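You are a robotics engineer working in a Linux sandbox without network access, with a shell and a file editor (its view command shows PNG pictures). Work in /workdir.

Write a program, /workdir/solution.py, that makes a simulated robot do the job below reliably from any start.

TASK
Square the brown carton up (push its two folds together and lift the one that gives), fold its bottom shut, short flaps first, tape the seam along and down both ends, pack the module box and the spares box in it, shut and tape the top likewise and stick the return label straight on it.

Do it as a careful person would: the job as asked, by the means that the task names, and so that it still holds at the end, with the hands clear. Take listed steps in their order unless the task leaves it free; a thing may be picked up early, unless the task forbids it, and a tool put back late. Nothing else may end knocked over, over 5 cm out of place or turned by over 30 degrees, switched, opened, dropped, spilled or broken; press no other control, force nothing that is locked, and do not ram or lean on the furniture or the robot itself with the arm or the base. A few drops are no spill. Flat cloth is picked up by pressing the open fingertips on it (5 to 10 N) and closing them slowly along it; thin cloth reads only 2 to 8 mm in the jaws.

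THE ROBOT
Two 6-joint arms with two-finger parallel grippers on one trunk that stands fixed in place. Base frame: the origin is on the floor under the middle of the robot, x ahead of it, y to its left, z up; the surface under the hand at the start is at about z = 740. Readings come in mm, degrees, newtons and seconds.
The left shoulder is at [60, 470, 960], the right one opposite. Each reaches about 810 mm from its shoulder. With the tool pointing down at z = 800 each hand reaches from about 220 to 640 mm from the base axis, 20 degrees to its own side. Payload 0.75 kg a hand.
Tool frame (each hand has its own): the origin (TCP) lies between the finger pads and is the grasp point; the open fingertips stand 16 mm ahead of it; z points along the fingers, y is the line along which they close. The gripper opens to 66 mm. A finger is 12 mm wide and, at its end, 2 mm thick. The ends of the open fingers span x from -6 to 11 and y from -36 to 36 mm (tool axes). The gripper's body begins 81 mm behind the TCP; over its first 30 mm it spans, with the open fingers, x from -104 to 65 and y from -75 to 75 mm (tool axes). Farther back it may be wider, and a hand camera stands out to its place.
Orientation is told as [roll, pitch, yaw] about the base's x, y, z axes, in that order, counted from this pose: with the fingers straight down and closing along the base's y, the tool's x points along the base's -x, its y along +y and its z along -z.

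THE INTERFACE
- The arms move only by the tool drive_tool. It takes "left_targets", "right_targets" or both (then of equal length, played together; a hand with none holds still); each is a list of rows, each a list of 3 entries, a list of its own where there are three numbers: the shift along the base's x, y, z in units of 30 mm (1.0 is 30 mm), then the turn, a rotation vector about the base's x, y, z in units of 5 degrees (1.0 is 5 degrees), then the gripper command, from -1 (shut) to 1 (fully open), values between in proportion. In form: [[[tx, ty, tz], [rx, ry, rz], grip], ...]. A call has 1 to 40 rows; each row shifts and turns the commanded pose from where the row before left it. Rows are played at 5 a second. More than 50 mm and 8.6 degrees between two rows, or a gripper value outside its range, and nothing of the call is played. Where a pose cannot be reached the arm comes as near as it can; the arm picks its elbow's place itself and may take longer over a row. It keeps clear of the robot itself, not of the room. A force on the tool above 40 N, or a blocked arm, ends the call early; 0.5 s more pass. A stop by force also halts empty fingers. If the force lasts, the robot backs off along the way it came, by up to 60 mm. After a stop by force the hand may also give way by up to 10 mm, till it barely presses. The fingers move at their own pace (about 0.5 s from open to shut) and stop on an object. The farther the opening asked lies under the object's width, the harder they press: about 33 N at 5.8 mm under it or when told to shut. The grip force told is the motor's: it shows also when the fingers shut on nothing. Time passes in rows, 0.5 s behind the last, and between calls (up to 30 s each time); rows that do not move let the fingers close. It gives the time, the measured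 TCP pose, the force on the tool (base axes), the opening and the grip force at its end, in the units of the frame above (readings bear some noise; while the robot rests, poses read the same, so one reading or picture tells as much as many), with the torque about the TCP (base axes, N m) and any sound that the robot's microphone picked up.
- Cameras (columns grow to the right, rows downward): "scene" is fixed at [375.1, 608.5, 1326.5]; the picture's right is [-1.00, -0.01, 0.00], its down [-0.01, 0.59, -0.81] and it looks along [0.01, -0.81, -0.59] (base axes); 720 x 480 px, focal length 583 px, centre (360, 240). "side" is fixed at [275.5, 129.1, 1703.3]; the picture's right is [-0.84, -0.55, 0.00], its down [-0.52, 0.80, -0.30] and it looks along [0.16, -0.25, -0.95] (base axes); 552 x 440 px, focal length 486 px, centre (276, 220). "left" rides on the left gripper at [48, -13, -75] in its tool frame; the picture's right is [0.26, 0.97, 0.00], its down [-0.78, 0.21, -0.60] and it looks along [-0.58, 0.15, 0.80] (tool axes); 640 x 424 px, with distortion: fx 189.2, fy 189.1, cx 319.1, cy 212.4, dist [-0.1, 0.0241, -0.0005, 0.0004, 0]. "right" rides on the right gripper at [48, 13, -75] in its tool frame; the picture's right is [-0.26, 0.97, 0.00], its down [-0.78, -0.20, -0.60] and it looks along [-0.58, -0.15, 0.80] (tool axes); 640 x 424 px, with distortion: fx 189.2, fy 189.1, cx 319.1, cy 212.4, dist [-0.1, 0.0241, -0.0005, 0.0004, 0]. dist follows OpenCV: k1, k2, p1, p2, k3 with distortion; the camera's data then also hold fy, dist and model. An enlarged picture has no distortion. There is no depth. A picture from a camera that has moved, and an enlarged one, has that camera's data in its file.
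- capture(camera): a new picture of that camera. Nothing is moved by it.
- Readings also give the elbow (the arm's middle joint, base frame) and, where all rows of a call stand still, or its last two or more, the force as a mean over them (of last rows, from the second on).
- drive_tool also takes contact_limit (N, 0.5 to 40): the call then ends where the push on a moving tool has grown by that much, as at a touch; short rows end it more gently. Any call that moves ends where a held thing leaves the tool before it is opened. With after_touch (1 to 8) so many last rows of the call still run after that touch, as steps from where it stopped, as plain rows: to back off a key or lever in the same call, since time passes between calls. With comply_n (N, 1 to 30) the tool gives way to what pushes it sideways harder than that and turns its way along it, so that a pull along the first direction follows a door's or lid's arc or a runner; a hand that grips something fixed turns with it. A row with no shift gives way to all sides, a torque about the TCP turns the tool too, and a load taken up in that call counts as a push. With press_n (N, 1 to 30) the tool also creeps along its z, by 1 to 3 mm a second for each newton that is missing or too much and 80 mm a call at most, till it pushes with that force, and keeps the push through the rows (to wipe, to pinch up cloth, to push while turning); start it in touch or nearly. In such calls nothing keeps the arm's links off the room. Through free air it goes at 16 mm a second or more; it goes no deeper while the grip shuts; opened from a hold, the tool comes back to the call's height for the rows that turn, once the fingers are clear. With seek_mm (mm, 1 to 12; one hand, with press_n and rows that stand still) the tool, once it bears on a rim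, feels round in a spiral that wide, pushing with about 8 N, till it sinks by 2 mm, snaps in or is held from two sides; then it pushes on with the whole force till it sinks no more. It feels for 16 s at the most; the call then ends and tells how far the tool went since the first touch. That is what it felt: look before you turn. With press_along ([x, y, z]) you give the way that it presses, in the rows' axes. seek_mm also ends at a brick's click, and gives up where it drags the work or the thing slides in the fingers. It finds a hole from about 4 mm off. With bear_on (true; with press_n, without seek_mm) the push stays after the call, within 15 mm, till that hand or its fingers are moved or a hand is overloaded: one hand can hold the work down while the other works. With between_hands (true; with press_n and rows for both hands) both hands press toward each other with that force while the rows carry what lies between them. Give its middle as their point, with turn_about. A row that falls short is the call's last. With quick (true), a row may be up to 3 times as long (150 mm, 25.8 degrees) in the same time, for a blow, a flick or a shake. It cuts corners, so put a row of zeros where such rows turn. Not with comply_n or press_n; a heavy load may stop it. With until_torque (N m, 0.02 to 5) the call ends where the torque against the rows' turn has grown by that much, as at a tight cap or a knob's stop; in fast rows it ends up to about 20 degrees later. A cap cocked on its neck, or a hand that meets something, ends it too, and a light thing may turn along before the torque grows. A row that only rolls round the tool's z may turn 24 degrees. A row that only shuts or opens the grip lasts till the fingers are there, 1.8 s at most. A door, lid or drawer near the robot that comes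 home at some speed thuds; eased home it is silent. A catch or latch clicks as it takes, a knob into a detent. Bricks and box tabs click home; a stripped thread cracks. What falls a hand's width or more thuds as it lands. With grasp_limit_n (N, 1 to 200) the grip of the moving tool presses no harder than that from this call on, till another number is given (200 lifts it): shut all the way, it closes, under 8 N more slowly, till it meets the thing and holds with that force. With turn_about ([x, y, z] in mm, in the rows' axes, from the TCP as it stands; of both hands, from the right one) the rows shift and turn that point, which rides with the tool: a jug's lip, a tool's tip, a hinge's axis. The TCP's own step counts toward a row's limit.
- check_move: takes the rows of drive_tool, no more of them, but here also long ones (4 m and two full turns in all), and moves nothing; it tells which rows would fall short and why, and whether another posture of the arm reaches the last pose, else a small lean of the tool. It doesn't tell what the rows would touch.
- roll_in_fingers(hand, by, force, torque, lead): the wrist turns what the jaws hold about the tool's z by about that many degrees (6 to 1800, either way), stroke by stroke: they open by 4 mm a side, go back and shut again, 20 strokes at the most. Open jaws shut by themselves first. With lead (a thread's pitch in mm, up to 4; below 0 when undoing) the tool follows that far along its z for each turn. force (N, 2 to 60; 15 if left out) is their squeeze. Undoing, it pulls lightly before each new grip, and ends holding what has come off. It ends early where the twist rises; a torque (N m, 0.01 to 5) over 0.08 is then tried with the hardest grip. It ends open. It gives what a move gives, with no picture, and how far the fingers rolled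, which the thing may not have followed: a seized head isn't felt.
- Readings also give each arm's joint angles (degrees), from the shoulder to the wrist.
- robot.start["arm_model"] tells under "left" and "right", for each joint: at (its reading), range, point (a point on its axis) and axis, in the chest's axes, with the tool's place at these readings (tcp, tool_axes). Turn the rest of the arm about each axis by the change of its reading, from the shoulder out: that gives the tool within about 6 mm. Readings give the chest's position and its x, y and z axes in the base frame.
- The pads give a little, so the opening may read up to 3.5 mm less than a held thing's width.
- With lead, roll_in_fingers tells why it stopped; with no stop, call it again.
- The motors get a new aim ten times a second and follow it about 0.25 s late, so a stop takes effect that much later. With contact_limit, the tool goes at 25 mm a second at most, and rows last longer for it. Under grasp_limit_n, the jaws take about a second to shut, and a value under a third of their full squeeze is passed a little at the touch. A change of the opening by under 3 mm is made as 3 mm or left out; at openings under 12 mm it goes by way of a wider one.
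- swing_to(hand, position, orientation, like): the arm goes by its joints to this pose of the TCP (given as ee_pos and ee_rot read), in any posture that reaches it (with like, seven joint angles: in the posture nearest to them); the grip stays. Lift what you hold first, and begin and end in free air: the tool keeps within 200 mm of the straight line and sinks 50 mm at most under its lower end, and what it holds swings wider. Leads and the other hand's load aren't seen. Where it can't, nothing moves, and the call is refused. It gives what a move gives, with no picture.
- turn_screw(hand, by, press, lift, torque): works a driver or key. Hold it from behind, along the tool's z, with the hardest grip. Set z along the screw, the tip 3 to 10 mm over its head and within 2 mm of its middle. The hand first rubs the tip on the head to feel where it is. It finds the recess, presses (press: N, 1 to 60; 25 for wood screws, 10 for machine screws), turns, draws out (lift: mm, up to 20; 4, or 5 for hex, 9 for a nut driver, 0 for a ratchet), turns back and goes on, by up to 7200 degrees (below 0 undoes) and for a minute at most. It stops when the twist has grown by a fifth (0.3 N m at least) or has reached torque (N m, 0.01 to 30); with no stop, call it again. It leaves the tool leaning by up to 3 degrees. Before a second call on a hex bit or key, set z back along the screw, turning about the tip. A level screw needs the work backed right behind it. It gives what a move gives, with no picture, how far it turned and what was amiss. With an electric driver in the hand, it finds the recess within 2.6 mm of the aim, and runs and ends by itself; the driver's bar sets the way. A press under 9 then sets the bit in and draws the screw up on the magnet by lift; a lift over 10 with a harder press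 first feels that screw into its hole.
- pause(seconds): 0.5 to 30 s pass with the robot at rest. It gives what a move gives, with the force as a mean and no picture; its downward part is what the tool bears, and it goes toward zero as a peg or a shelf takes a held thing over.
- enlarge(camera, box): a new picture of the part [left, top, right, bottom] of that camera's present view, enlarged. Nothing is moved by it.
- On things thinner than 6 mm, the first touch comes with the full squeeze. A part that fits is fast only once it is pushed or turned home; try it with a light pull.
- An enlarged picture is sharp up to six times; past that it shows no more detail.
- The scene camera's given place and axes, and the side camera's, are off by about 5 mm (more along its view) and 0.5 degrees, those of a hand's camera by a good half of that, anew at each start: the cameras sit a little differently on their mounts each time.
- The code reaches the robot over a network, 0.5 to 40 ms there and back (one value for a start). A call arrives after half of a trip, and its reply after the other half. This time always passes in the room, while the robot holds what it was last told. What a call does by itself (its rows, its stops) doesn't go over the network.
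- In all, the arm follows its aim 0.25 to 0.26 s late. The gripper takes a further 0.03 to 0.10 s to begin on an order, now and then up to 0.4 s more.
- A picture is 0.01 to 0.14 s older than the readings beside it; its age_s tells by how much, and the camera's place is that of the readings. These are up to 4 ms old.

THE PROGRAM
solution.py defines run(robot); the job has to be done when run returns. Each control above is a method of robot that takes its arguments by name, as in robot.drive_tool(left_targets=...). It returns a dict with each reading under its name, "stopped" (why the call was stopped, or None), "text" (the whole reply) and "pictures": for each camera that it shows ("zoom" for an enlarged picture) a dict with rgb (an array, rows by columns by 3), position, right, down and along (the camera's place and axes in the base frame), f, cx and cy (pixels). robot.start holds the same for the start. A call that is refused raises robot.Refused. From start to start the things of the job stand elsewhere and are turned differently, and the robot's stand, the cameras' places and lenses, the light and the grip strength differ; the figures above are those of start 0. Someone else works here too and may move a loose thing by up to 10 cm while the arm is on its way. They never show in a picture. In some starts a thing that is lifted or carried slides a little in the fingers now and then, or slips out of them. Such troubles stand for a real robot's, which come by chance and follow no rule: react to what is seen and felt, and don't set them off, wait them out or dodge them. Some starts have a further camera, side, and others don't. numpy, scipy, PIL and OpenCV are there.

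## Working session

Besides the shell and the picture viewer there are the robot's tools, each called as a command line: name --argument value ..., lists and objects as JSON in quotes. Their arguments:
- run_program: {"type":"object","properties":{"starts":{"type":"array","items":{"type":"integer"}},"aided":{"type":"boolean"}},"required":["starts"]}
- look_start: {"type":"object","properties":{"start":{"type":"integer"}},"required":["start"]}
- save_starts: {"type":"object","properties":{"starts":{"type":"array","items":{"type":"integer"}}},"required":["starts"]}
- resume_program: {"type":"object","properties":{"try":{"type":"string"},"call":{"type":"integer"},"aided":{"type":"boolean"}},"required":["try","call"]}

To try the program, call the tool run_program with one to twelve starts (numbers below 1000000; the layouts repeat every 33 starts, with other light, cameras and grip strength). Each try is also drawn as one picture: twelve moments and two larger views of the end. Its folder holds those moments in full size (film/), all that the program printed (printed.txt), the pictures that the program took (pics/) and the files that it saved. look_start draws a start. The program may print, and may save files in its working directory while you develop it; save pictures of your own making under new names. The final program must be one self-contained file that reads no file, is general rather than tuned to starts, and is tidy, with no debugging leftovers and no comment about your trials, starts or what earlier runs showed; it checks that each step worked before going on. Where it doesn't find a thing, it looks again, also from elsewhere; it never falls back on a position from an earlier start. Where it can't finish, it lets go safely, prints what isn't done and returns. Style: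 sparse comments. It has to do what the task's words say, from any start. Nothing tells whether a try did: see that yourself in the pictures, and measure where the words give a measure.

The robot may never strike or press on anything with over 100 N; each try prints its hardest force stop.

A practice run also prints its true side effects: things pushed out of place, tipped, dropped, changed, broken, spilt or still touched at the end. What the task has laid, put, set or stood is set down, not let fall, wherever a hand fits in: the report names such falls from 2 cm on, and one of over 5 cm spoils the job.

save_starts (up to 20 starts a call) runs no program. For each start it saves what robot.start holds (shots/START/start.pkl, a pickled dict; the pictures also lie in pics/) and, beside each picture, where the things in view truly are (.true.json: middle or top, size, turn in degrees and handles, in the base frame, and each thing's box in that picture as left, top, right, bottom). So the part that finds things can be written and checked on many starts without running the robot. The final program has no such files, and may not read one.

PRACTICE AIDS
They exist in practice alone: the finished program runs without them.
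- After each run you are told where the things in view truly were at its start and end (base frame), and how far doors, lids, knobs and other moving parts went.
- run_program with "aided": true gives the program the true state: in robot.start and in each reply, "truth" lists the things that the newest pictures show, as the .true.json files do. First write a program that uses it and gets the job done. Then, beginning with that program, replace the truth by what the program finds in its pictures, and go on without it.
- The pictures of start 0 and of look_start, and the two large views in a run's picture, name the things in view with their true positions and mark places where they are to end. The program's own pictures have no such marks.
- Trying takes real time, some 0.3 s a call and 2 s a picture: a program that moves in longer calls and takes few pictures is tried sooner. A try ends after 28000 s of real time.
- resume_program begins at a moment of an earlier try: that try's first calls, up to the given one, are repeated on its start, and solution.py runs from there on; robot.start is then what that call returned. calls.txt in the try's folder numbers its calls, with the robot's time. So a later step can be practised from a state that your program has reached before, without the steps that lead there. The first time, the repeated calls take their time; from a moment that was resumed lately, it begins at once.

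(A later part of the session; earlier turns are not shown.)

```bash
cd /workdir; cat src/job.py
```

```text
# ---------------------------------------------------------------- the job

SLACK = np.zeros(3)


def part(ways, i, j=None): return {h: way[i:j] for h, way in ways.items()}


class Job(Watcher):
    def __init__(self, robot):
        super().__init__(robot)
        self.label, self.held, self.hold, self.attempt = return_label(), None, None, 0
        self.pushes, self.shoved = 0, 0

    def grasp(self, h, thing, plan, width, idle=None, **limit):
        """Shut the fingers on a thing; the way that plan() gives comes down to the grasp in its third pose."""
        arm, way = self.arm[h], self.approach(thing, lambda: {h: plan()}, idle)[h]
        self.move(h, way[1], hold=1)
        self.settle(h, within=2)
        self.confirm(thing)
        self.move(h, way[2], step=8, hold=1)
        if norm(arm.miss()) > 7:
            raise Trouble(f'the fingers do not get down round the {thing.name}')
        self.move(h, grip=-1, rows=6, **limit)
        if abs(arm.width() - width) > 4:
            raise Trouble(f'the {thing.name} is not between the fingers')
        return way

    def lift(self, h, thing, way, weight):
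        self.held = h, thing, way[:3]
        self.away.append(thing)
        self.arm[h].bear(weight, at(inv(way[2]) @ thing.pose(), cloud(thing.local, 40)))
        self.move(h, way[1::-1], step=12, hold=1)

    def set_down(self, T):
        h, thing, _ = self.held
        arm = self.arm[h]
        self.move(h, up(T, 18), step=15)
        arm.bear()
        self.move(h, T, step=5, hold=1)
        if not arm.gripping() or arm.miss()[2] > 12:
            raise Trouble(f'the {thing.name} does not come down in its place')
        self.move(h, grip=min(1, arm.width() / 33 - 0.15), rows=4, grasp_limit_n=200)
        self.held = None
        self.away.remove(thing)
        self.move(h, up(T, 60), step=15)

    def put_back(self):
        h, _, way = self.held
        self.enter(**{h: way})
        self.set_down(way[2])

    def carry(self, h, thing, Q, target=None):
        """Bring a box to the pose Q, which rides with the thing `target` if there is one."""
        def plan():
            found = plan_carry(h, thing, Q, self.room(thing))
            if not found:
                raise Trouble(f'the {thing.name} is out of reach')
            return found

        self.move(h, grip=1)
        way = self.grasp(h, thing, plan, thing.size[1] - 1, other(h), grasp_limit_n=18)
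        self.lift(h, thing, way, 1.5)
        grip = inv(way[2]) @ thing.pose()
        Q = way[5] @ grip
        self.move(h, way[3:5], step=20, hold=1)
        if target:
            Q = inv(target.pose()) @ Q
            self.locate(target, self.looks())
            Q = target.pose() @ Q
        T = Q @ inv(self.in_hand(h, thing, grip, other(h)))
        self.move(h, up(T, max(way[4][2, 3] - T[2, 3], 30)))
        self.settle(h, within=2)
        self.set_down(T)
        thing.x = A([*Q[:2, 3], yaw_of(Q)])
        self.move(h, up(T, max(way[4][2, 3] - T[2, 3], 60)))

    def park(self, thing, keep_out, wanted=None):
        h, Q = plan_parking(thing, self.room(thing), keep_out, self.front, wanted)
        self.carry(h, thing, Q)
        self.find(thing)

    def clear_away(self, clouds, later=()):
        """Set the boxes aside that lie in the way of these clouds of points."""
        zone = Room(footprint(*clouds), [])
        for thing in self.boxes:
            if thing not in self.away and zone(at(thing.pose(), cloud(thing.local, 10))).min() < 12:
                self.park(thing, footprint(*clouds, *later))

    def drag(self, x):
        high = 140 * sd(self.wall_angle() - 1.5)
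        self.go(gl=-1, gr=-1)
        ways = self.approach(self.carton, lambda: dragging(self.carton.pose(), place(x), self.room(self.carton), high))
        self.go(**{h: up(way[1], 14) for h, way in ways.items()}, step=15)
        self.go(**part(ways, 1, 2), step=6)
        self.go(fl=-5 * EZ, fr=-5 * EZ, rows=2, hold=1)
        ways = {h: [up(T, self.arm[h].miss()[2]) for T in way[1:-1]] for h, way in ways.items()}
        self.go(**part(ways, 0, 1), **{'f' + h[0]: 2.5 * unit(tip(way[-1]) - tip(way[-2])) - 5 * EZ for h, way in ways.items()}, rows=2)
        self.go(**part(ways, 1), step=12, hold=1)
        self.go(**{h: up(arm.pose(), 60 + high) for h, arm in self.arm.items()}, fl=SLACK, fr=SLACK)
        self.carton = flat_carton(x)
        self.review()

    def make_room(self):
        for slack in (0, 2, 4, 6, 8):
            room, flat = self.room(self.carton, *self.boxes), flat_carton(self.carton.x[:3])
            plan = plan_squaring(flat, self.boxes, room, self.front, self.station, slack)
            if plan:
                x, clouds = plan
                tube = Tube('inverted', self.station, 90, [90] * 4)
                self.clear_away(clouds, flip_clouds(tube, *plan_flip(tube, room, self.front)))
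                if (x == flat.x).all():
                    return
                self.drag(x)
        raise Trouble('there is no room to square the carton up')

    def wall_angle(self): return 1.5 if self.carton.state == 'flat' else self.carton.x[3]

    def square_up(self):
        if self.wall_angle() > 81 - self.attempt:
            return
        if self.wall_angle() < 15 or spare(squaring(self.carton.pose())) < 2:
            self.make_room()
        carton, planned, a = self.carton, self.carton.x, self.wall_angle()
        self.go(gl=-1, gr=-1)
        self.approach(carton, lambda: squaring(carton.pose()))
        if norm(carton.x[:3] - planned[:3]) > 25:
            raise Trouble('the carton has moved')
        L, R = self.touch_folds(a)
        self.lift_fold(L, R, self.push_folds(R, a))
        self.carton = Tube('lying', carton.x, 85)
        self.review()
        if self.wall_angle() <= 80 - self.attempt:
            raise Trouble('the walls do not stand square')

    def touch_folds(self, a):
        """Set a fingertip against each fold; returns the carton's pose as each hand feels it."""
        C = self.carton.pose()
        self.go(left=at_left_fold(C, -110, 28), right=at_right_fold(C, 254, 22))
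        self.settle(*HANDS)
        self.confirm(self.carton)
        self.go(left=at_left_fold(C, -109, 5), right=at_right_fold(C, 254, 5), step=4, hold=1)
        L = up(C, self.feel('left') - BENCH - 1.5)
        self.go(left=at_left_fold(L, -109, 1), fl=-8 * EZ)
        R = up(C, self.feel('right') - BENCH + (0, 1.5, -1)[self.pushes % 3]) @ tf([-8, 0, 0])
        self.go(right=[tf(d * C[:3, 0]) @ lifting(R, a) for d in (16, 11)], step=4 + a / 4, hold=1)
        self.settle('right', within=0.8)
        self.go(right=lifting(R, a), step=4, hold=1)
        self.pushes += 1
        return L, R

    def push_folds(self, R, a):
        """Raise the right fold a little and push till it gives; returns the angle of the walls then."""
        def span(): return norm(tip(self.left.pose()) - tip(self.right.pose()))

        ex, b = R[:3, 0], min(a + 22, 90)
        self.go(fl=7 * ex - 8 * EZ, fr=10 * closing(R, a), rows=6, hold=1)
        before = span()
        self.go(right=arc(R, a, b), fr=10 * closing(R, b), step=5, hold=1)
        for force in (14, 18, 22, 26):
            if span() > before - 5:
                self.go(fl=0.75 * force * ex - 8 * EZ, fr=force * closing(R, b), rows=3, hold=1)
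        if span() > before - 5:
            self.go(right=lifting(R, a), fl=SLACK, fr=SLACK, step=8)
            raise Trouble('the folds do not give')
        return b

    def lift_fold(self, L, R, a):
        """From the upright on, the left hand is in the way, and the right one holds the carton by pressing down."""
        ex, b = R[:3, 0], min(a + 15, 92)
        self.go(right=arc(R, a, b), fr=11 * closing(R, b), fl=7 * ex - 8 * EZ, step=8)
        self.go(right=arc(R, b, 95), fr=9 * closing(R, 95), fl=6 * ex - 8 * EZ, step=10, hold=1)
        self.go(fr=-6 * ex - 18 * EZ, rows=3, hold=1)
        self.go(left=squaring(L)['left'][3:], fl=SLACK)
        self.go(right=arc(R, 95, OVERBEND), fr=-16 * EZ, step=8, hold=2)
        for force in (20, 24, 28):
            if tip(self.right.pose())[2] > at(R, right_fold(OVERBEND))[2] + 4:
                self.go(fr=-force * EZ, rows=2, hold=2)
        self.go(right=arc(R, OVERBEND, 115), fr=SLACK, step=10)
        self.go(right=arc(up(R, 2), 115, 88), step=10)
        self.go(right=up(self.right.goal, 12), step=4)
        self.go(right=tf(50 * ex + 60 * EZ) @ self.right.goal)

    def stand(self):
        tube, arm = self.carton, self.right
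        if tube.state == 'lying':
            self.clear_away([tube_cloud(tube, standing(tube, self.station)[1])])
            self.go(gr=1)
            way = self.approach(tube, lambda: {'right': standing(tube, self.station)[0]}, 'left')['right']
            self.go(right=way[1], step=15)
            self.settle('right')
            self.confirm(tube)
            self.go(right=way[2:4], step=12, hold=1)
            self.pinch('right')
            arm.bear(1.1, at(inv(way[3]), [tube.middle()[:3, 3]]))
            self.go(right=way[4:-2], step=15, hold=1)
            arm.bear()
            self.go(right=way[-2], step=5, hold=1)
            self.go(gr=-0.3, rows=4)
            self.go(right=way[-1], step=15)
            self.carton = Tube('inverted', self.station, tube.x[3])
            self.find(self.carton)
        self.slide()

    def measure(self):
        if not self.locate(self.carton, self.looks()) and not self.attempt:
            raise Trouble('the carton is not where it should be')
        return self.carton.rim()

    def fold_short_flaps(self):
        """The right hand stays on both of them."""
        tube = self.carton

        def ways():
            U = tube.rim()
            return {'left': [up(short_left(U, -15), 70), short_left(U, -15), short_left(U, 105)],
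                    'right': [up(short_right(U, -12), 50), short_right(U, -12), on_both_short(U)]}

        self.go(gl=0.4, gr=1)
        way = self.approach(tube, ways)
        self.confirm(tube)
        self.go(**part(way, 1, 2))
        U = tube.rim()
        ex = U[:3, 0]
        self.go(left=short_left(U, 0), right=short_right(U, 0), step=8)
        self.go(left=short_left(U, 15), right=short_right(U, 15), fl=4 * ex, fr=-4 * ex, step=5)
        self.go(left=[short_left(U, a) for a in range(30, 106, 15)], right=[short_right(U, a) for a in range(30, 106, 15)],
                fl=-5 * EZ, fr=-4 * EZ, step=10)
        self.go(right=on_both_short(U), step=6, hold=1)
        self.go(left=[short_left(U, 60), up(short_left(U, -15), 45)], fl=SLACK, fr=-10 * EZ, hold=1)
        tube.x[[3, 5, 7]] = 89, 100, 100
        if not self.locate(tube, self.looks()) or tube.x[3] < 80:
            tube.x[[3, 5, 7]] = 70, 0, 0
            raise Trouble('the short flaps have not gone in')

    def take_long_flap(self):
        """A twist bends the left flap over the short ones without pushing the carton away, and frees the right hand."""
        tube = self.carton
        U = tube.rim()
        way = creasing(U, min(tube.x[6], 57))
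        self.enter(U[2, 3] + 20, left=way)
        self.go(gl=0.1 if tube.x[6] < 35 else -0.15, rows=2)
        self.go(left=way[1], step=15, hold=1)
        self.pinch('left')
        self.go(left=way[2:8], fl=-5 * EZ, turn=4, hold=1)
        if self.right.push.any():
            self.go(right=up(self.right.goal, 110), fr=SLACK, step=15)
        self.go(left=way[8:], turn=4, hold=1)
        tube.x[5:] = 90, 57, 90

    def fold_long_flap(self, h):
        """The push is straight down, unless the other hand holds the carton."""
        tube, side, press = self.carton, -SIGN[h], self.arm[other(h)].push

        def on(a): return long_flap(tube.rim(), h, side, a)

        a = min(tube.x[5 + side], 75)
        self.move(h, grip=-1)
        self.enter(tube.rim()[2, 3] + 20, **{h: [back(on(a - 15), 65), on(a - 15), on(90)]})
        inward, a = -side * self.measure()[:3, 1] * press.any(), min(tube.x[5 + side], 75)
        self.move(h, on(a - 15))
        self.move(h, on(a), step=8)
        for b in (b for b in (-10, 15, 35, 52, 72, 90) if b > a + 5):
            force = min(1 + (b - a) / 4, 5 + b / 10) if b < 90 else 18
            self.move(h, on(b), push=force * (cd(b) * inward - sd(b) * EZ), step=6, hold=b // 90,
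                      **{'f' + other(h)[0]: press - 0.7 * force * cd(b) * inward})
            if b > 70 and self.arm[h].miss()[2] > 8:
                raise Trouble('a long flap does not go down')
        if self.arm[h].miss()[2] < -9:
            raise Trouble('the hand has slipped off a long flap')
        tube.x[5 + side] = 90

    def fold_long_flaps(self):
        """The left hand stays on both of them."""
        tube = self.carton
        self.fold_long_flap('right')
        if self.left.gripping():
            self.go(fl=SLACK)
            self.unpinch('left', grip=-0.35)
            self.go(left=up(self.left.goal, 45))
            tube.x[6] = 40
        self.fold_long_flap('left')
        U = tube.rim()
        one = self.left.goal
        self.go(left=up(one, 7), fl=SLACK, step=4)
        for share in (0.33, 0.67, 1):
            self.go(left=up(blend(one, on_both_long(U), share), 7), gl=2 * share - 1, step=8)
        self.go(left=on_both_long(U), fl=-14 * EZ, step=3, hold=1)
        self.go(right=up(self.right.goal, 100), fr=SLACK)
        tube.x[3:] = 90
        self.stand_by('right', tube)
        self.carton = self.likeliest(self.looks(), [tube, *variants(tube)]) or tube
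        if min(self.carton.x[[4, 6]]) < 75 or self.left.miss()[2] > 10:
            raise Trouble('a long flap stands open')

    def shove_gun(self, d):
        self.go(gr=0.5)
        way = self.grasp('right', self.gun, lambda: shoving_gun(self.gun.pose(), d), 21)
        self.go(right=way[3], step=8, hold=1)
        self.gun.x, self.shoved = self.gun.x + [d, 0, 0], self.shoved + d
        self.go(gr=0.5, rows=4)
        self.go(right=way[4], step=15)

    def take_gun(self):
        """A gun that lies too near the trunk is slid outward first."""
        def within_reach(d): return ease('right', reaching_gun(tf([d, 0, 0]) @ self.gun.pose()))[0] > 4

        if self.gun.x[0] < 430 and not within_reach(0):
            self.shove_gun(next((d for d in range(15, 120, 5) if within_reach(d - 8)), 30))
        self.go(gr=0.5)
        self.lift('right', self.gun, self.grasp('right', self.gun, lambda: reaching_gun(self.gun.pose()), 21), 4.5)

    def return_gun(self):
        if self.shoved > 30:
            self.shove_gun(-self.shoved)

    def tape(self):
        """Roll the tape up one end, along the seam and down the other end; tells whether it was heard to run so."""
        U = self.carton.rim()
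        grip = self.in_hand('right', self.gun, inv(gun_grip()))

        def T(*p): return rolling(U, *p) @ inv(grip)
        def aside(z): return U @ tool([-70, 55, z], -50, 45)

        self.enter(right=[T(*p) for p in TAPE_PASS])
        grip = self.in_hand('right', self.gun, grip, 'left', 'scene')
        if self.gun.match < 0.5 and self.attempt < 2:
            raise Trouble('the tape gun has turned in the fingers')
        ex, self.right.point = U[:3, 0], at(grip, ROLLER + [0, 0, 29])
        self.go(right=T(132, -37, 35))
        self.settle('right')
        self.go(right=T(115, -37, 35), step=5)
        self.listen()
        self.go(fr=-6 * ex, fl=4 * ex - 14 * EZ, rows=4, hold=1)
        self.go(right=T(115, -4, 35), step=6)
        self.go(right=T(114, 22, 30), fr=SLACK, fl=-14 * EZ, step=4)
        near = self.listen()
        self.go(right=[T(92, 22, 22), T(90, 12, 20)], step=6)
        self.go(fr=-7 * EZ, rows=3, hold=1)
        self.go(right=T(25, 12, 10), fr=-2 * ex - 7 * EZ, step=8, hold=1)
        self.go(left=up(self.left.goal, 30), fl=SLACK, step=10)
        self.go(left=aside(35), gl=0)
        self.go(left=aside(3.5), step=8)
        self.go(fl=-16 * EZ, rows=3, hold=1)
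        self.go(right=[T(-50, 12, -20), T(-90, 12, -44)], step=8, hold=1)
        self.go(right=[T(-112, 15, -50), T(-124, 3, -55), T(-124, -14, -58)], fr=SLACK, fl=-3 * ex - 16 * EZ, step=5, hold=1)
        along = self.listen()
        self.go(right=T(-115, -14, -58), fr=6 * ex, rows=4, hold=1)
        self.go(right=T(-115, -45, -58), step=5, hold=1)
        self.go(right=T(-140, -45, -58), fr=SLACK, step=8)
        far = self.listen()
        self.right.point = TIP
        self.go(right=[T(-140, 50, -25), T(0, 70, 0)])
        return all('rip' in sound for sound in (near, along, far)) and ('snap' not in along or self.carton.taped)

    def seal(self):
        if max(self.carton.x[[4, 6]]) < 75:
            self.slide()
            if self.carton.x[3] < 77:
                self.bend(132, 0)
                self.slide()
            if max(self.carton.x[[4, 6]]) < 41:
                self.fold_short_flaps()
            self.take_long_flap()
        self.fold_long_flaps()
        self.take_gun()
        whole = self.tape()
        self.put_back()
        self.go(left=up(self.left.goal, 15), fl=SLACK, step=5)
        self.go(left=up(self.left.goal, 45), gl=1)
        self.review()
        if min(self.carton.x[[4, 6]]) < 78:
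            raise Trouble('the tape does not hold the flaps')
        self.carton = Tube(self.carton.state, self.carton.x, 90, [90] * 4, taped=True)
        if not whole:
            raise Trouble('the tape has not run from end to end')

    def turn_over(self):
        tube = self.carton
        if tube.state == 'upright':
            return
        x, sense = plan_flip(tube, self.room(tube, *self.boxes), self.front)
        self.clear_away(flip_clouds(tube, x, sense))
        self.go(gl=1, gr=1)
        ways = self.approach(tube, lambda: flipping(tube.x, x, sense)[0])
        path = flipping(tube.x, x, sense)[1]

        def squeeze(i, force=7): return {'f' + h[0]: -SIGN[h] * force * path[i][:3, :3] @ DIAGONAL for h in HANDS}

        self.go(**part(ways, 1, 2))
        self.settle(*HANDS)
        self.confirm(tube)
        self.go(**part(ways, 2, 3), step=6)
        self.go(**squeeze(0), rows=4, hold=1)
        self.go(**part(ways, 3, 5), step=15)
        self.go(**part(ways, 5, 14), **squeeze(11))
        self.go(**part(ways, 14, -3), **squeeze(-1), hold=1)
        self.go(**part(ways, -3, -2), step=6, hold=1)
        self.carton = Tube('upright', x)
        self.go(**squeeze(0, 0), rows=3)
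        self.go(**part(ways, -2, -1), step=10)
        self.go(**part(ways, -1))
        self.find(self.carton)

    def pinch(self, *hands):
        self.go(**{'g' + h[0]: -1 for h in hands}, rows=4)
        if not all(1 < self.arm[h].width() < 6 for h in hands):
            raise Trouble('the card is not between the fingers')

    def unpinch(self, *hands, grip=0.1):
        self.go(**{'g' + h[0]: grip for h in hands}, rows=3)
        self.go(**{h: back(self.arm[h].goal, 60) for h in hands})

    def slide(self):
        """Draw the open carton to the station, if it is not there."""
        tube = self.carton
        for _ in range(3):
            tube.face(self.station[2])
            wide = max(tube.x[[4, 6]]) < 35
            if norm(tube.x[:2] - self.station[:2]) < (22 if wide else 32) and abs(tube.x[2] - self.station[2]) < (9 if wide else 12):
                return
            self.clear_away([tube_cloud(tube, [tube.middle(), tube.middle([*self.station, 90])])])
            h = max(HANDS, key=lambda h: min(spare(sliding(tube, self.station, h)), 10) + (h == 'right') * (3 if wide else -3))
            self.move(h, grip=0.2 if wide else -0.1)
            way = self.approach(tube, lambda: sliding(tube, self.station, h), other(h))[h]
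            self.move(h, way[1], step=15, hold=1)
            self.pinch(h)
            self.move(h, way[2:], step=20, hold=1)
            tube.x[:3] = self.station
            self.unpinch(h, grip=0.1 if wide else -0.35)
            self.find(tube)
        raise Trouble('the carton does not come along')

    def bend(self, walls, flaps):
        """Bend the walls or the long flaps to these angles, and let them spring back."""
        tube = self.carton
        self.go(gl=0.2, gr=0.2)
        ways = self.approach(tube, lambda: bending(tube, walls, flaps))
        self.go(**part(ways, 1, 2), step=15, hold=1)
        self.pinch(*HANDS)
        self.go(**part(ways, 2), hold=1)
        self.go(**{h: way[-2:-5:-1] for h, way in ways.items()})
        tube.x[[3, 4, 6]] = min(walls, 90), 0.45 * flaps, 0.45 * flaps
        self.unpinch(*HANDS)
        self.find(tube)

    def open_up(self):
        self.slide()
        self.bend(90, -60)
        self.slide()

    def pack(self, thing):
        tube = self.carton
        Q = up(tube.pose(), 7 + sum(t.size[2] for t in self.boxes if t in self.away))

        def plan(P=None, margin=0): return plan_carry('right', thing, Q, self.room(thing), P, margin)

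        self.find(thing)
        if (np.abs(at(inv(Q), thing.pose()[:3, 3]))[:2] > [100, 70]).any():
            if not plan():
                self.park(thing, 0 * self.unknown, plan)
            self.carry('right', thing, Q, tube)
        self.away.append(thing)

    def peel(self):
        feeder = self.feeder
        self.find(feeder)
        hold = label_hold(up(feeder.pose(), 75), label_place(self.carton.rim()))
        self.go(gl=-0.2)
        way = self.approach(feeder, lambda: {'left': peeling(up(feeder.pose(), 75), hold)}, 'right')['left']
        self.go(left=way[1])
        self.settle('left')
        self.confirm(feeder)
        self.go(left=way[2], step=8, hold=1)
        self.go(gl=-1, rows=4)
        self.go(left=way[3], step=4, hold=1)
        self.go(left=way[4], step=6, hold=1)
        self.go(left=way[5], step=15, hold=1)
        paper = at(feeder.pose(), np.insert(border(0, (50, 84)), 2, 75, axis=1))[None]
        if np.median([(v.shows(paper) @ colours('white', 'grey')).mean() for v in self.looks()]) > 0.7:
            raise Trouble('the label has stayed on the feeder')
        self.hold = hold

    def pat(self, Q, *places):
        self.go(gr=0.1)
        self.enter(Q[2, 3], right=[over_label(Q, places[0], 60), over_label(Q, places[-1], 0)])
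        for y in places:
            self.go(right=over_label(Q, y, 15), step=15)
            self.go(right=over_label(Q, y, 3), step=6)
            self.go(fr=-6 * EZ, rows=2, hold=1)
            self.go(right=up(self.right.goal, 12), fr=SLACK)

    def lay_label(self):
        tube, hold, grip = self.carton, self.hold, label_grip(self.hold)
        self.left.bear(0, at(grip, cloud(self.label.local, 30)))
        way = self.approach(tube, lambda: {'left': laying(label_place(tube.rim()), hold)}, 'right')['left']
        self.left.bear()
        Q = label_place(tube.rim())
        self.go(left=up(way[1], 14))
        slip = grip @ inv(self.in_hand('left', self.label, grip, 'right', 'scene'))
        self.go(left=up(way[1], 14) @ slip)
        self.settle('left')
        self.go(left=[T @ slip for T in way[1:]], step=4, hold=1)
        self.pat(Q, 40, 15)
        self.hold = None
        self.go(left=on_label(Q, -35, 14, hold, 62) @ slip, gl=-0.6, rows=4)
        self.go(left=on_label(Q, -70, 14, hold, 62) @ slip, step=5, hold=1)
        self.go(left=on_label(Q, -120, 80, hold, 62))

    def stick(self):
        tube = self.carton
        if self.hold:
            self.lay_label()
        Q = label_place(tube.rim())
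        self.pat(Q, -10, -30, -44)
        self.go(right=over_label(Q, -44, 90))
        self.find(tube)
        label = return_label(Q[2, 3] + 0.5 - BENCH, [*Q[:2, 3], yaw_of(Q)])
        if not self.locate(label, self.looks(), 80):
            raise Trouble('the label is not to be seen on the carton')
        if abs(wrap(label.x[2] - tube.x[2], 90)) > 6:
            print('Not done: the label is not straight')

    def let_go(self):
        """Release what is pinched, draw the hands back, and put back what has been taken up."""
        keep = self.held[0] if self.held else 'left' if self.hold else None
        pressing = [h for h, arm in self.arm.items() if arm.goal[2, 2] < -0.6 and not arm.gripping()]
        for h, arm in self.arm.items():
            arm.relax()
            arm.point = TIP
            if h != keep or self.held and not arm.gripping():
                arm.bear()
            if h != keep and arm.gripping():
                self.move(h, grip=min(1, arm.width() / 33 - 0.3), rows=3, grasp_limit_n=200)
        for h, arm in self.arm.items():
            with suppress(Trouble):
                away = EZ if h in pressing else np.maximum(-arm.goal[:3, 2], [-1, -1, 0.5])
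                self.move(h, tf(50 * away) @ arm.goal, step=12, hold=1)
        if self.held and self.arm[keep].gripping():
            self.put_back()
        elif self.held:
            self.move(keep, grip=1, grasp_limit_n=200)
            self.away.remove(self.held[1])
            self.held = None

    def steps(self):
        return [('finding the things', self.survey), ('squaring the carton up', self.square_up), ('standing it on end', self.stand),
                ('shutting and taping its bottom', self.seal), ('turning it over', self.turn_over), ('spreading its flaps', self.open_up),
                *((f'packing the {thing.name}', lambda thing=thing: self.pack(thing)) for thing in self.boxes),
                ('shutting and taping its top', self.seal), ('peeling the label off', self.peel), ('sticking it on', self.stick),
                ('putting the tape gun back', self.return_gun)]


def run(robot):
    job = Job(robot)
    steps = job.steps()
    for i, (what, step) in enumerate(steps):
        for job.attempt in range(6):
            try:
                if job.attempt:
                    job.let_go()
                if job.attempt and i:
                    job.review()
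                step()
                break
            except Trouble as why:
                print(f'Trouble with {what}: {why}')
        else:
            with suppress(Trouble):
                job.let_go()
            print('Not done:', ', '.join(what for what, _ in steps[i:]))
            return
```

```bash
cd /workdir; cat src/ways.py src/plan.py
```

```text
# ---------------------------------------------------------------- the ways of the hands

def bearing(h, p): return np.degrees(np.arctan2(*(A(p)[:2] - SHOULDER[h][:2])[::-1]))
def spare(ways): return min(ease(h, way)[0] for h, way in ways.items())


def easiest(h, ways, enough=12, room=None, avoid=None):
    """The first way with enough to spare in the joints, and to the room and the points to avoid; or else the best."""
    best = -999, None
    for way in ways:
        score = ease(h, way)[0]
        if room and score > best[0]:
            score = min(score, room(hand_cloud(way)).min() - 5)
        if avoid is not None and score > max(best[0], 0):
            score = min(score, gap(avoid, swept(h, way)) / 4)
        best = max(best, (score, way), key=lambda pair: pair[0])
        if best[0] > enough:
            break
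    return best[1]


def dragging(C0, C1, room, high=0):
    """Two fingertips press the carton flat and slide it from C0 to C1."""
    path, ways = [blend(C0, C1, s) for s in np.linspace(0, 1, 7)], {}
    for h, points in (('left', ([-45, -20, 12], [-45, 35, 12], [-82, -95, 11])), ('right', ([175, 0, 13], [175, 70, 12]))):
        tools = [tool(p, bearing(h, at(path[3], p)) - yaw_of(path[3]) + aside, tilt)
                 for p in points for aside in (0, 25, -25) for tilt in (15, 30, 42)]
        ways[h] = easiest(h, ([up(C0 @ T, 70 + high)] + [C @ T for C in path] + [up(C1 @ T, 60 + high)] for T in tools), 24, room)
    return ways


OVERBEND = 135  # folded card springs back, so the walls are taken well past square


def at_left_fold(C, x, z, tilt=45): return C @ tool([x, -25, z], 0, tilt, 90)
def at_right_fold(C, x, z, tilt=26): return C @ tool([x, -25, z], 180, tilt, -90)
def right_fold(a): return A([100 + 140 * cd(a), 0, 3.5 + 140 * sd(a)])
def closing(C, a): return C[:3, :3] @ unit([-100, 0, 3.5] - right_fold(a))


def lifting(C, a):
    """The fingertips in the groove of the right fold, with the walls at the angle a."""
    x, _, z = right_fold(a) + 2 * A([cd(a / 2), 0, sd(a / 2)])
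    return at_right_fold(C, x, z, np.interp(a, [0, 40, 80, 120], [26, 50, 50, 35]))


def arc(C, a0, a1): return [lifting(C, a) for a in np.linspace(a0, a1, int(abs(a1 - a0) / 5) + 2)[1:]]


def squaring(C):
    left = (-120, 90), (-110, 0), (-100, 0), (-115, 8), (-125, 40, 40), (-210, 190, 30)
    return {'left': [at_left_fold(C, *p) for p in left],
            'right': [at_right_fold(C, 262, 90), at_right_fold(C, 250, 0), *(lifting(C, a) for a in (0, 40, 80, 120, OVERBEND))]}


def standing(tube, station):
    """The right hand pinches the upper wall of the lying tube and stands the tube on end; also the tube's poses."""
    M, E, a = tube.middle(), up(place(station), 120), tube.x[3]
    tipped = M @ tf([0, -73, -120], rx(-8)) @ tf([0, 73, 120])
    path = [up(blend(tipped, E, s), np.interp(s, [0, 0.3, 0.7, 1], [20, 55, 45, 15])) for s in np.linspace(0, 1, 11)] + [E]

    def pinch(depth, askew=0):
        return tf([70 * cd(a), 70 * sd(a) + 1.75, 120], rx(-askew)) @ tf([0, askew, 16 - depth], DOWN)

    way = [up(M @ pinch(-20, 18), 60), M @ pinch(-12, 18), M @ pinch(50, 18)] + [T @ pinch(88) for T in [tipped, *path, up(E, 105)]]
    return easiest('right', ([T @ tf(R=rz(roll)) for T in way] for roll in (0, 180))), path


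def lookouts(h, p):
    """Poses from which that hand's camera sees p, from its own side."""
    return ([eye(p, far, bearing(h, p) + SIGN[h] * aside, tilt)]
            for far in (330, 400, 470) for tilt in (40, 50, 30, 60) for aside in (0, 15, -15, 30, -30))


DIAGONAL = unit([89.4, -59.4, 0])


def fork(M, h, tilt, out=0.0):
    """Open fingers astride one of the two upright edges on the carton's DIAGONAL."""
    head = 45 + 90 * SIGN[h]
    return M @ tool(SIGN[h] * A([103.5, -73.5, 0]) + (33 - out - 6 * abs(cd(tilt))) * rz(head)[:, 0], head, tilt, 180)


def flipping(x0, x1, sense):
    """Both hands turn the carton over about its diagonal, from the place x0 to x1; also the carton's poses."""
    swerve = wrap(x1[2] - x0[2] + 67.2, 180)

    def pose(s, z):
        x = A(x0[:2]) + s * (A(x1[:2]) - x0[:2])
        return tf([*x, BENCH + z], rz(x0[2] + s * swerve) @ rv(sense * 180 * s * DIAGONAL)), 90 - 35 * cd(180 * s)

    over = [pose(s, np.interp(s, [0, 0.15, 0.7, 1], [167, 220, 220, 160])) for s in np.linspace(0, 1, 19)]
    path = [pose(0, 97), pose(0, 147), *over, pose(1, 90), pose(1, 70)]
    first, last = path[0][0], path[-1][0]
    return {h: [up(fork(first, h, 55, 45), 60), fork(first, h, 55, 35)] + [fork(M, h, tilt) for M, tilt in path]
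            + [fork(last, h, 125, 35), up(fork(last, h, 125, 35), 100)] for h in HANDS}, [M for M, _ in path]


def on_flap(U, side, a, x, tilt=0, roll=0, r=45):
    """Fingers astride a long flap that is folded in by a."""
    return U @ tf([0, 71.75 * side, 0], rx(side * a)) @ tool([x, 0, r], 0, tilt, roll)


def creasing(U, a):
    """The left hand pinches its long flap by the end, clear of the other one, and bends it in from the angle a."""
    def way(tilt, end):
        angles = *np.linspace(a, max(a, 42), 7), *np.linspace(max(a, 42), end, 4)[1:]
        poses = [on_flap(U, 1, b, -78, tilt, 0, 39) for b in angles]
        return [up(back(poses[0], 60), 10), *poses]

    return easiest('left', (way(*grip) for grip in ((64, 56), (70, 57), (58, 53), (48, 47))), 8)


def sliding(tube, station, h):
    """That hand takes a long flap, from above or by its end if the flaps lean in, and draws the carton to the station."""
    U, V = tube.rim(), tube.rim([*station, 90])
    path = [U] + [up(blend(U, V, s), 3) for s in np.linspace(0, 1, 7)] + [V]
    x, tilts = (0, (0, -15, 15, -30, 30)) if max(tube.x[[4, 6]]) < 35 else (78, (-62, -50, -70))
    grips = (on_flap(np.eye(4), side, tube.x[5 + side], SIGN[h] * x, SIGN[h] * tilt, roll)
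             for side in (-SIGN[h], SIGN[h]) for tilt in tilts for roll in (0, 180))
    return {h: easiest(h, ([back(U @ G, 60)] + [T @ G for T in path] for G in grips))}


def bending(tube, walls, flaps):
    """Each hand pinches a long flap; they bring the walls and these flaps to the given angles."""
    def way(side, *grip):
        angles = np.linspace(tube.x[[3, 5 + side]], [walls, flaps], 7)
        poses = [on_flap(tube.rim() @ tf(70 * side * A([cd(a), sd(a) - 1, 0])), side, b, *grip) for a, b in angles]
        return [back(poses[0], 60), *poses]

    left = easiest('left', (way(1, x, tilt, 0, 52) for x, tilt in ((-50, 35), (-50, 45), (-40, 25))), 8)
    return {'left': left, 'right': easiest('right', (way(-1, 25, tilt, roll) for tilt in (-15, -30, -22) for roll in (0, 180)), 8)}


def over_flap(a, r):
    """How far inward and up from its crease a fingertip lies on a flap that is folded in by a."""
    return r * sd(a) - 3.5 * cd(a), r * cd(a) + 3.5 * sd(a)


def short_left(U, a):
    i, z = over_flap(a, np.interp(a, [60, 105], [55, 38]))
    return U @ tool([i - 103.75, -5, z - 4], 0, np.interp(a, [0, 90], [35, 55])) @ tf([np.interp(a, [20, 75], [6, -11]), 0, 0])


def short_right(U, a):
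    i, z = over_flap(a, 55)
    return U @ tf([68.75 - i, -3, z + 12], axes(-EZ, -EX))


def on_both_short(U): return U @ tf([0, -10, -4], axes(-EZ, -EX))
def on_both_long(U): return U @ tool([-55, 0, 5], 0, 40)


def long_flap(U, h, side, a):
    i, z = over_flap(a, np.interp(a, [20, 90], [57, 45]))
    y = side * (71.75 + np.interp(a, [-30, 0, 30], [18, 7, 2]) - i)
    return U @ (tool([-60, y, z], -30, 45) if h == 'left' else tool([10, y, z], 150, 25, 180))


def carrying(thing, P, Q, high, turn, tilt):
    """Take a box at P from above and set it down at Q."""
    G = tf(R=rz(turn)) @ tool([-15 + 1.3 * tilt, 0, thing.size[2] - 16], 0, tilt)
    return [up(P @ G, 75), up(P @ G, 28), P @ G, up(P @ G, BENCH + high - P[2, 3]), up(Q @ G, BENCH + high - Q[2, 3]), Q @ G]


TAPE_PASS = (150, 0, 25), (116, -45, 35), (116, 14, 30), (0, 14, 0), (-112, 14, -45), (-116, -60, -58), (-140, -60, -30), (-140, 50, -25)


def gun_grip(askew=0, pitch=43, roll=180):
    """At the usual pitch the handle's end bears on the palm, so that the gun cannot swing down."""
    return tf([-44, -17, 26], rz(askew) @ ry(-pitch) @ rz(roll) @ DOWN)


def reaching_gun(G):
    grips = [G @ gun_grip(askew) for askew in (0, 3, -3, 6, -6)]
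    return easiest('right', ([up(T, 55) @ tf(R=ry(pitch)), up(T, 28), T] for pitch in (8, 0) for T in grips), 4.5)


def shoving_gun(G, d):
    """Fingers from above slide the gun outward by d."""
    grips = (G @ gun_grip(0, pitch, roll) for pitch in (0, 8, -8) for roll in (180, 0))
    return easiest('right', ([up(T, 55), up(T, 28), T, tf([d, 0, 0]) @ T, tf([d, 0, 60]) @ T] for T in grips), 8)


def rolling(U, x, z, lean):
    """The gun's pose with its roller at x, z in the plane of the seam."""
    R = rz(180) @ ry(-lean) @ np.column_stack([-EZ, -EX, EY])
    return U @ tf([x, 0, z], R) @ tf(-ROLLER - [0, 0, 29])


def on_label(P, y, z, hold, tilt=68): return P @ tool([0, y, z], 90 + hold[0], tilt, hold[1])
def over_label(Q, y, z): return Q @ tool([0, y, z], -90, 25)
def label_place(U): return U @ tf([0, -33, 1.75], rz(-90))


def label_grip(hold):
    """The label's pose in the tool's frame; it droops from the fingertips."""
    return inv(on_label(np.eye(4), 0, 0, hold, 90)) @ tf(R=rx(-10)) @ tf([0, 35, 0])


def peeling(P, hold):
    return [on_label(P, y, z, hold) for y, z in ((-100, 60), (-70, 8), (-35, 0), (-36, 12), (-45, 50), (-100, 110))]


def laying(Q, hold):
    """The label's far edge is set down first, and the label is lowered about it."""
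    way = [on_label(Q, 50 - 85 * cd(a), 85 * sd(a) + 1, hold, 62 + a / 5) for a in (30, 25, 20, 15, 10, 6)]
    return [up(way[0], 52), *way]


def label_hold(P, Q):
    """How the left hand best takes the label from P to Q: how far askew, and which finger on top."""
    def score(hold):
        (a, flipped), (b, still) = ease('left', peeling(P, hold)), ease('left', laying(Q, hold))
        return min(a, b, 8) + 4 * (flipped == still)

    return max([(askew, roll) for askew in (0, -10, 10, -20, 20) for roll in (90, -90)], key=score)

# ---------------------------------------------------------------- planning

def footprint(*clouds, below=55):
    """A map of what these clouds of points sweep, low over the bench."""
    out = np.zeros(GRID.shape[:2], np.float32)
    for P in clouds:
        P = P[P[:, 2] < BENCH + below, :2]
        if len(P):
            cv2.fillConvexPoly(out, cv2.convexHull(np.rint((P - GRID[0, 0]) / CELL).astype(np.int32)[:, ::-1].copy()), below)
    return out


def places(xs, ys, yaws): return np.stack(np.meshgrid(xs, ys, yaws), -1).reshape(-1, 3).astype(float)


def spread_out(X, P):
    """The points P of a thing's own frame, at each of the places X."""
    c, s = cd(X[:, 2:]), sd(X[:, 2:])
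    return np.dstack([X[:, :1] + c * P[:, 0] - s * P[:, 1], X[:, 1:2] + s * P[:, 0] + c * P[:, 1], 0 * c + P[:, 2] + BENCH])


def low(P, below):
    """The lowest of these points in each square centimetre."""
    P = P[np.argsort(P[:, 2])]
    P = P[P[:, 2] < below]
    return P[np.unique((P[:, :2] / 10).round(), axis=0, return_index=True)[1]]


def tube_cloud(tube, path):
    P = at(inv(tube.middle()), cloud(tube.faces(tube.x), 30))
    return np.vstack([at(M, P) for M in path])


def plan_squaring(flat, boxes, room, front, station, slack=0):
    """Where to square the carton up, and the clouds of points that this sweeps."""
    C0, slab, core = flat.pose(), cloud(flat.local, 15), cloud(block([69.5, 0, 6], [315, 218, 1]), 15)
    tubes = [Tube('lying', [0, 0, 0], a) for a in (22, 45, 90, 115, OVERBEND)]
    walls = np.vstack([cloud(t.faces(t.x), 20) - BENCH * EZ for t in tubes])
    parts = [low(hand_cloud(way), 130) for way in squaring(np.eye(4)).values()] + [low(np.vstack([slab, walls]), 130)]
    X = np.vstack([flat.x, places(np.arange(300, 481, 10), np.arange(-220, 61, 10), np.arange(-110, -49, 5))])
    edge = np.minimum(spread_out(X, A([[-110, 0, 0], [255, 0, 0]]))[..., 0].min(1) - 30, X[:, 0] + 70 * cd(X[:, 2]) - 95)
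    X = X[(edge > front - slack) & (spread_out(X, low(walls[walls[:, 2] > 25], 95))[..., 0].min(1) > TRUNK[0] + 2 - slack / 2)]
    clear = A([room(P).min() for x in np.array_split(X, 40) for P in spread_out(x, np.vstack(parts))])
    X, clear = X[clear >= 10 - slack], clear[clear >= 10 - slack]
    cost = norm(X[:, :2] - flat.x[:2]) + 2 * np.abs(X[:, 2] - flat.x[2])
    cost += (80 + 30 * slack) * (cost > 0) - 14 * clear.clip(0, 25)
    for thing in boxes:
        P = np.vstack(parts)
        cost += 150 * (Room(0 * GRID[..., 0], [thing])(spread_out(X, P[P[:, 2] < 55])).min(1) < 15)
    touching = room(at(C0, core)) == 0
    for x in X[np.argsort(cost)]:
        C, tube = place(x), Tube('lying', x, 80)
        stages = [blend(C0, C, s) for s in np.linspace(0, 1, 9)]
        if (room(A([at(T, core) for T in stages])) == 0)[:, ~touching].any() or spare(squaring(C)) < 8 - slack:
            continue
        way, path = standing(tube, station)
        carried = tube_cloud(tube, path)
        if min(ease('right', way)[0] - 8, room(carried).min() - 10, room(hand_cloud(way, 66)).min() - 10) < -slack:
            continue
        ways = {} if (x == flat.x).all() else dragging(C0, C, room)
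        if all(ease(h, way)[0] > 3 and room(hand_cloud(way)).min() >= 5 for h, way in ways.items()):
            return x, [*map(hand_cloud, ways.values()), np.vstack([at(T, slab) for T in stages]), carried] + [at(C, P) for P in parts]


def plan_flip(tube, room, front):
    """Where to land the carton when it is turned over, and which way round to turn it."""
    best = -999, None
    shape = at(inv(up(tube.pose(), 97)), cloud(tube.faces(tube.x), 30))
    X = places(np.arange(max(340, front + 120), 461, 20), np.arange(-170, -69, 20), tube.x[2] - 67 + A([-24, -12, 0, 12, 24]))
    for x in X[np.argsort(norm(X - tube.x[:3] - [-10, 40, -67]))]:
        for sense in (1, -1):
            ways, path = flipping(tube.x, x, sense)
            clear = min(room(np.vstack([at(M, shape) for M in path[-8:]])).min(),
                        *(room(hand_cloud(way[-5:], 66)).min() for way in ways.values()))
            if clear - 10 > best[0]:
                best = max(best, (min(spare(ways), clear - 10), (x, sense)), key=lambda pair: pair[0])
        if best[0] > 7:
            break
    if best[0] < 1:
        raise Trouble('there is no room to turn the carton over')
    return best[1]


def flip_clouds(tube, x, sense):
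    ways, path = flipping(tube.x, x, sense)
    shape = at(inv(up(tube.pose(), 97)), cloud(tube.faces(tube.x), 30))
    landed = Tube('upright', x)
    return [np.vstack([at(M, shape) for M in path] + [cloud(landed.faces(landed.x), 30)])] + [hand_cloud(way, 66) for way in ways.values()]


def plan_carry(h, thing, Q, room, P=None, margin=0):
    """A way on which that hand brings the box from P to Q, or None."""
    P, shape = thing.pose() if P is None else P, cloud(thing.local, 20)
    for high in (75, 115, 205, 290):
        if room(A([at(tf([*T[:2, 3], BENCH + high], T[:3, :3]), shape) for T in dense([P, Q], 20)])).min() > 15:
            break
    ends = sorted((Q @ tf(R=rz(about)) for about in (0, 180)), key=lambda T: norm(turn_between(P, T)))
    for tilt in (0, 10, 20, 30):
        for end in ends:
            for turn in (0, 180):
                way = carrying(thing, P, end, high, turn, tilt)
                if ease(h, way)[0] > 3 + margin and room(hand_cloud(way[:3], 66)).min() >= 5 + margin:
                    return way


def plan_parking(thing, room, keep_out, front, wanted=None):
    """A hand and a free place for the box; `wanted` is a further test of that place."""
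    shape = np.vstack([cloud(thing.local, 15), cloud(block([0, 0, 20], [30, 90, 10]), 15)])
    X = places(np.arange(front + 30, 600, 15), np.arange(-120, 451, 15), np.arange(0, 180, 22.5))
    P = spread_out(X, low(shape, 50))
    clear = np.minimum(room(P).min(1), Room(keep_out, [])(P).min(1))
    on_bench = spread_out(X, thing.local.reshape(-1, 3))[..., 0].min(1) > front - 10
    far = norm(X[:, :2] - SHOULDER['right'][:2])
    cost = (far.clip(540) if wanted else 0.3 * norm(X[:, :2] - thing.x[:2]) + 100 * (far > 575)) - 4 * clear
    order = np.argsort(cost)
    X = X[order[((clear >= 15) & on_bench & (norm(X[:, :2] - SHOULDER['left'][:2]) < 660))[order]]]
    for margin in (5, 2, 0):
        for Q in map(place, X[:150]):
            for h in HANDS if not wanted or wanted(Q, margin) else ():
                found = plan_carry(h, thing, Q, room, margin=margin)
                if found and room(hand_cloud(found[4:], 66)).min() >= 10:
                    return h, Q
    raise Trouble(f'there is no place for the {thing.name}')
```

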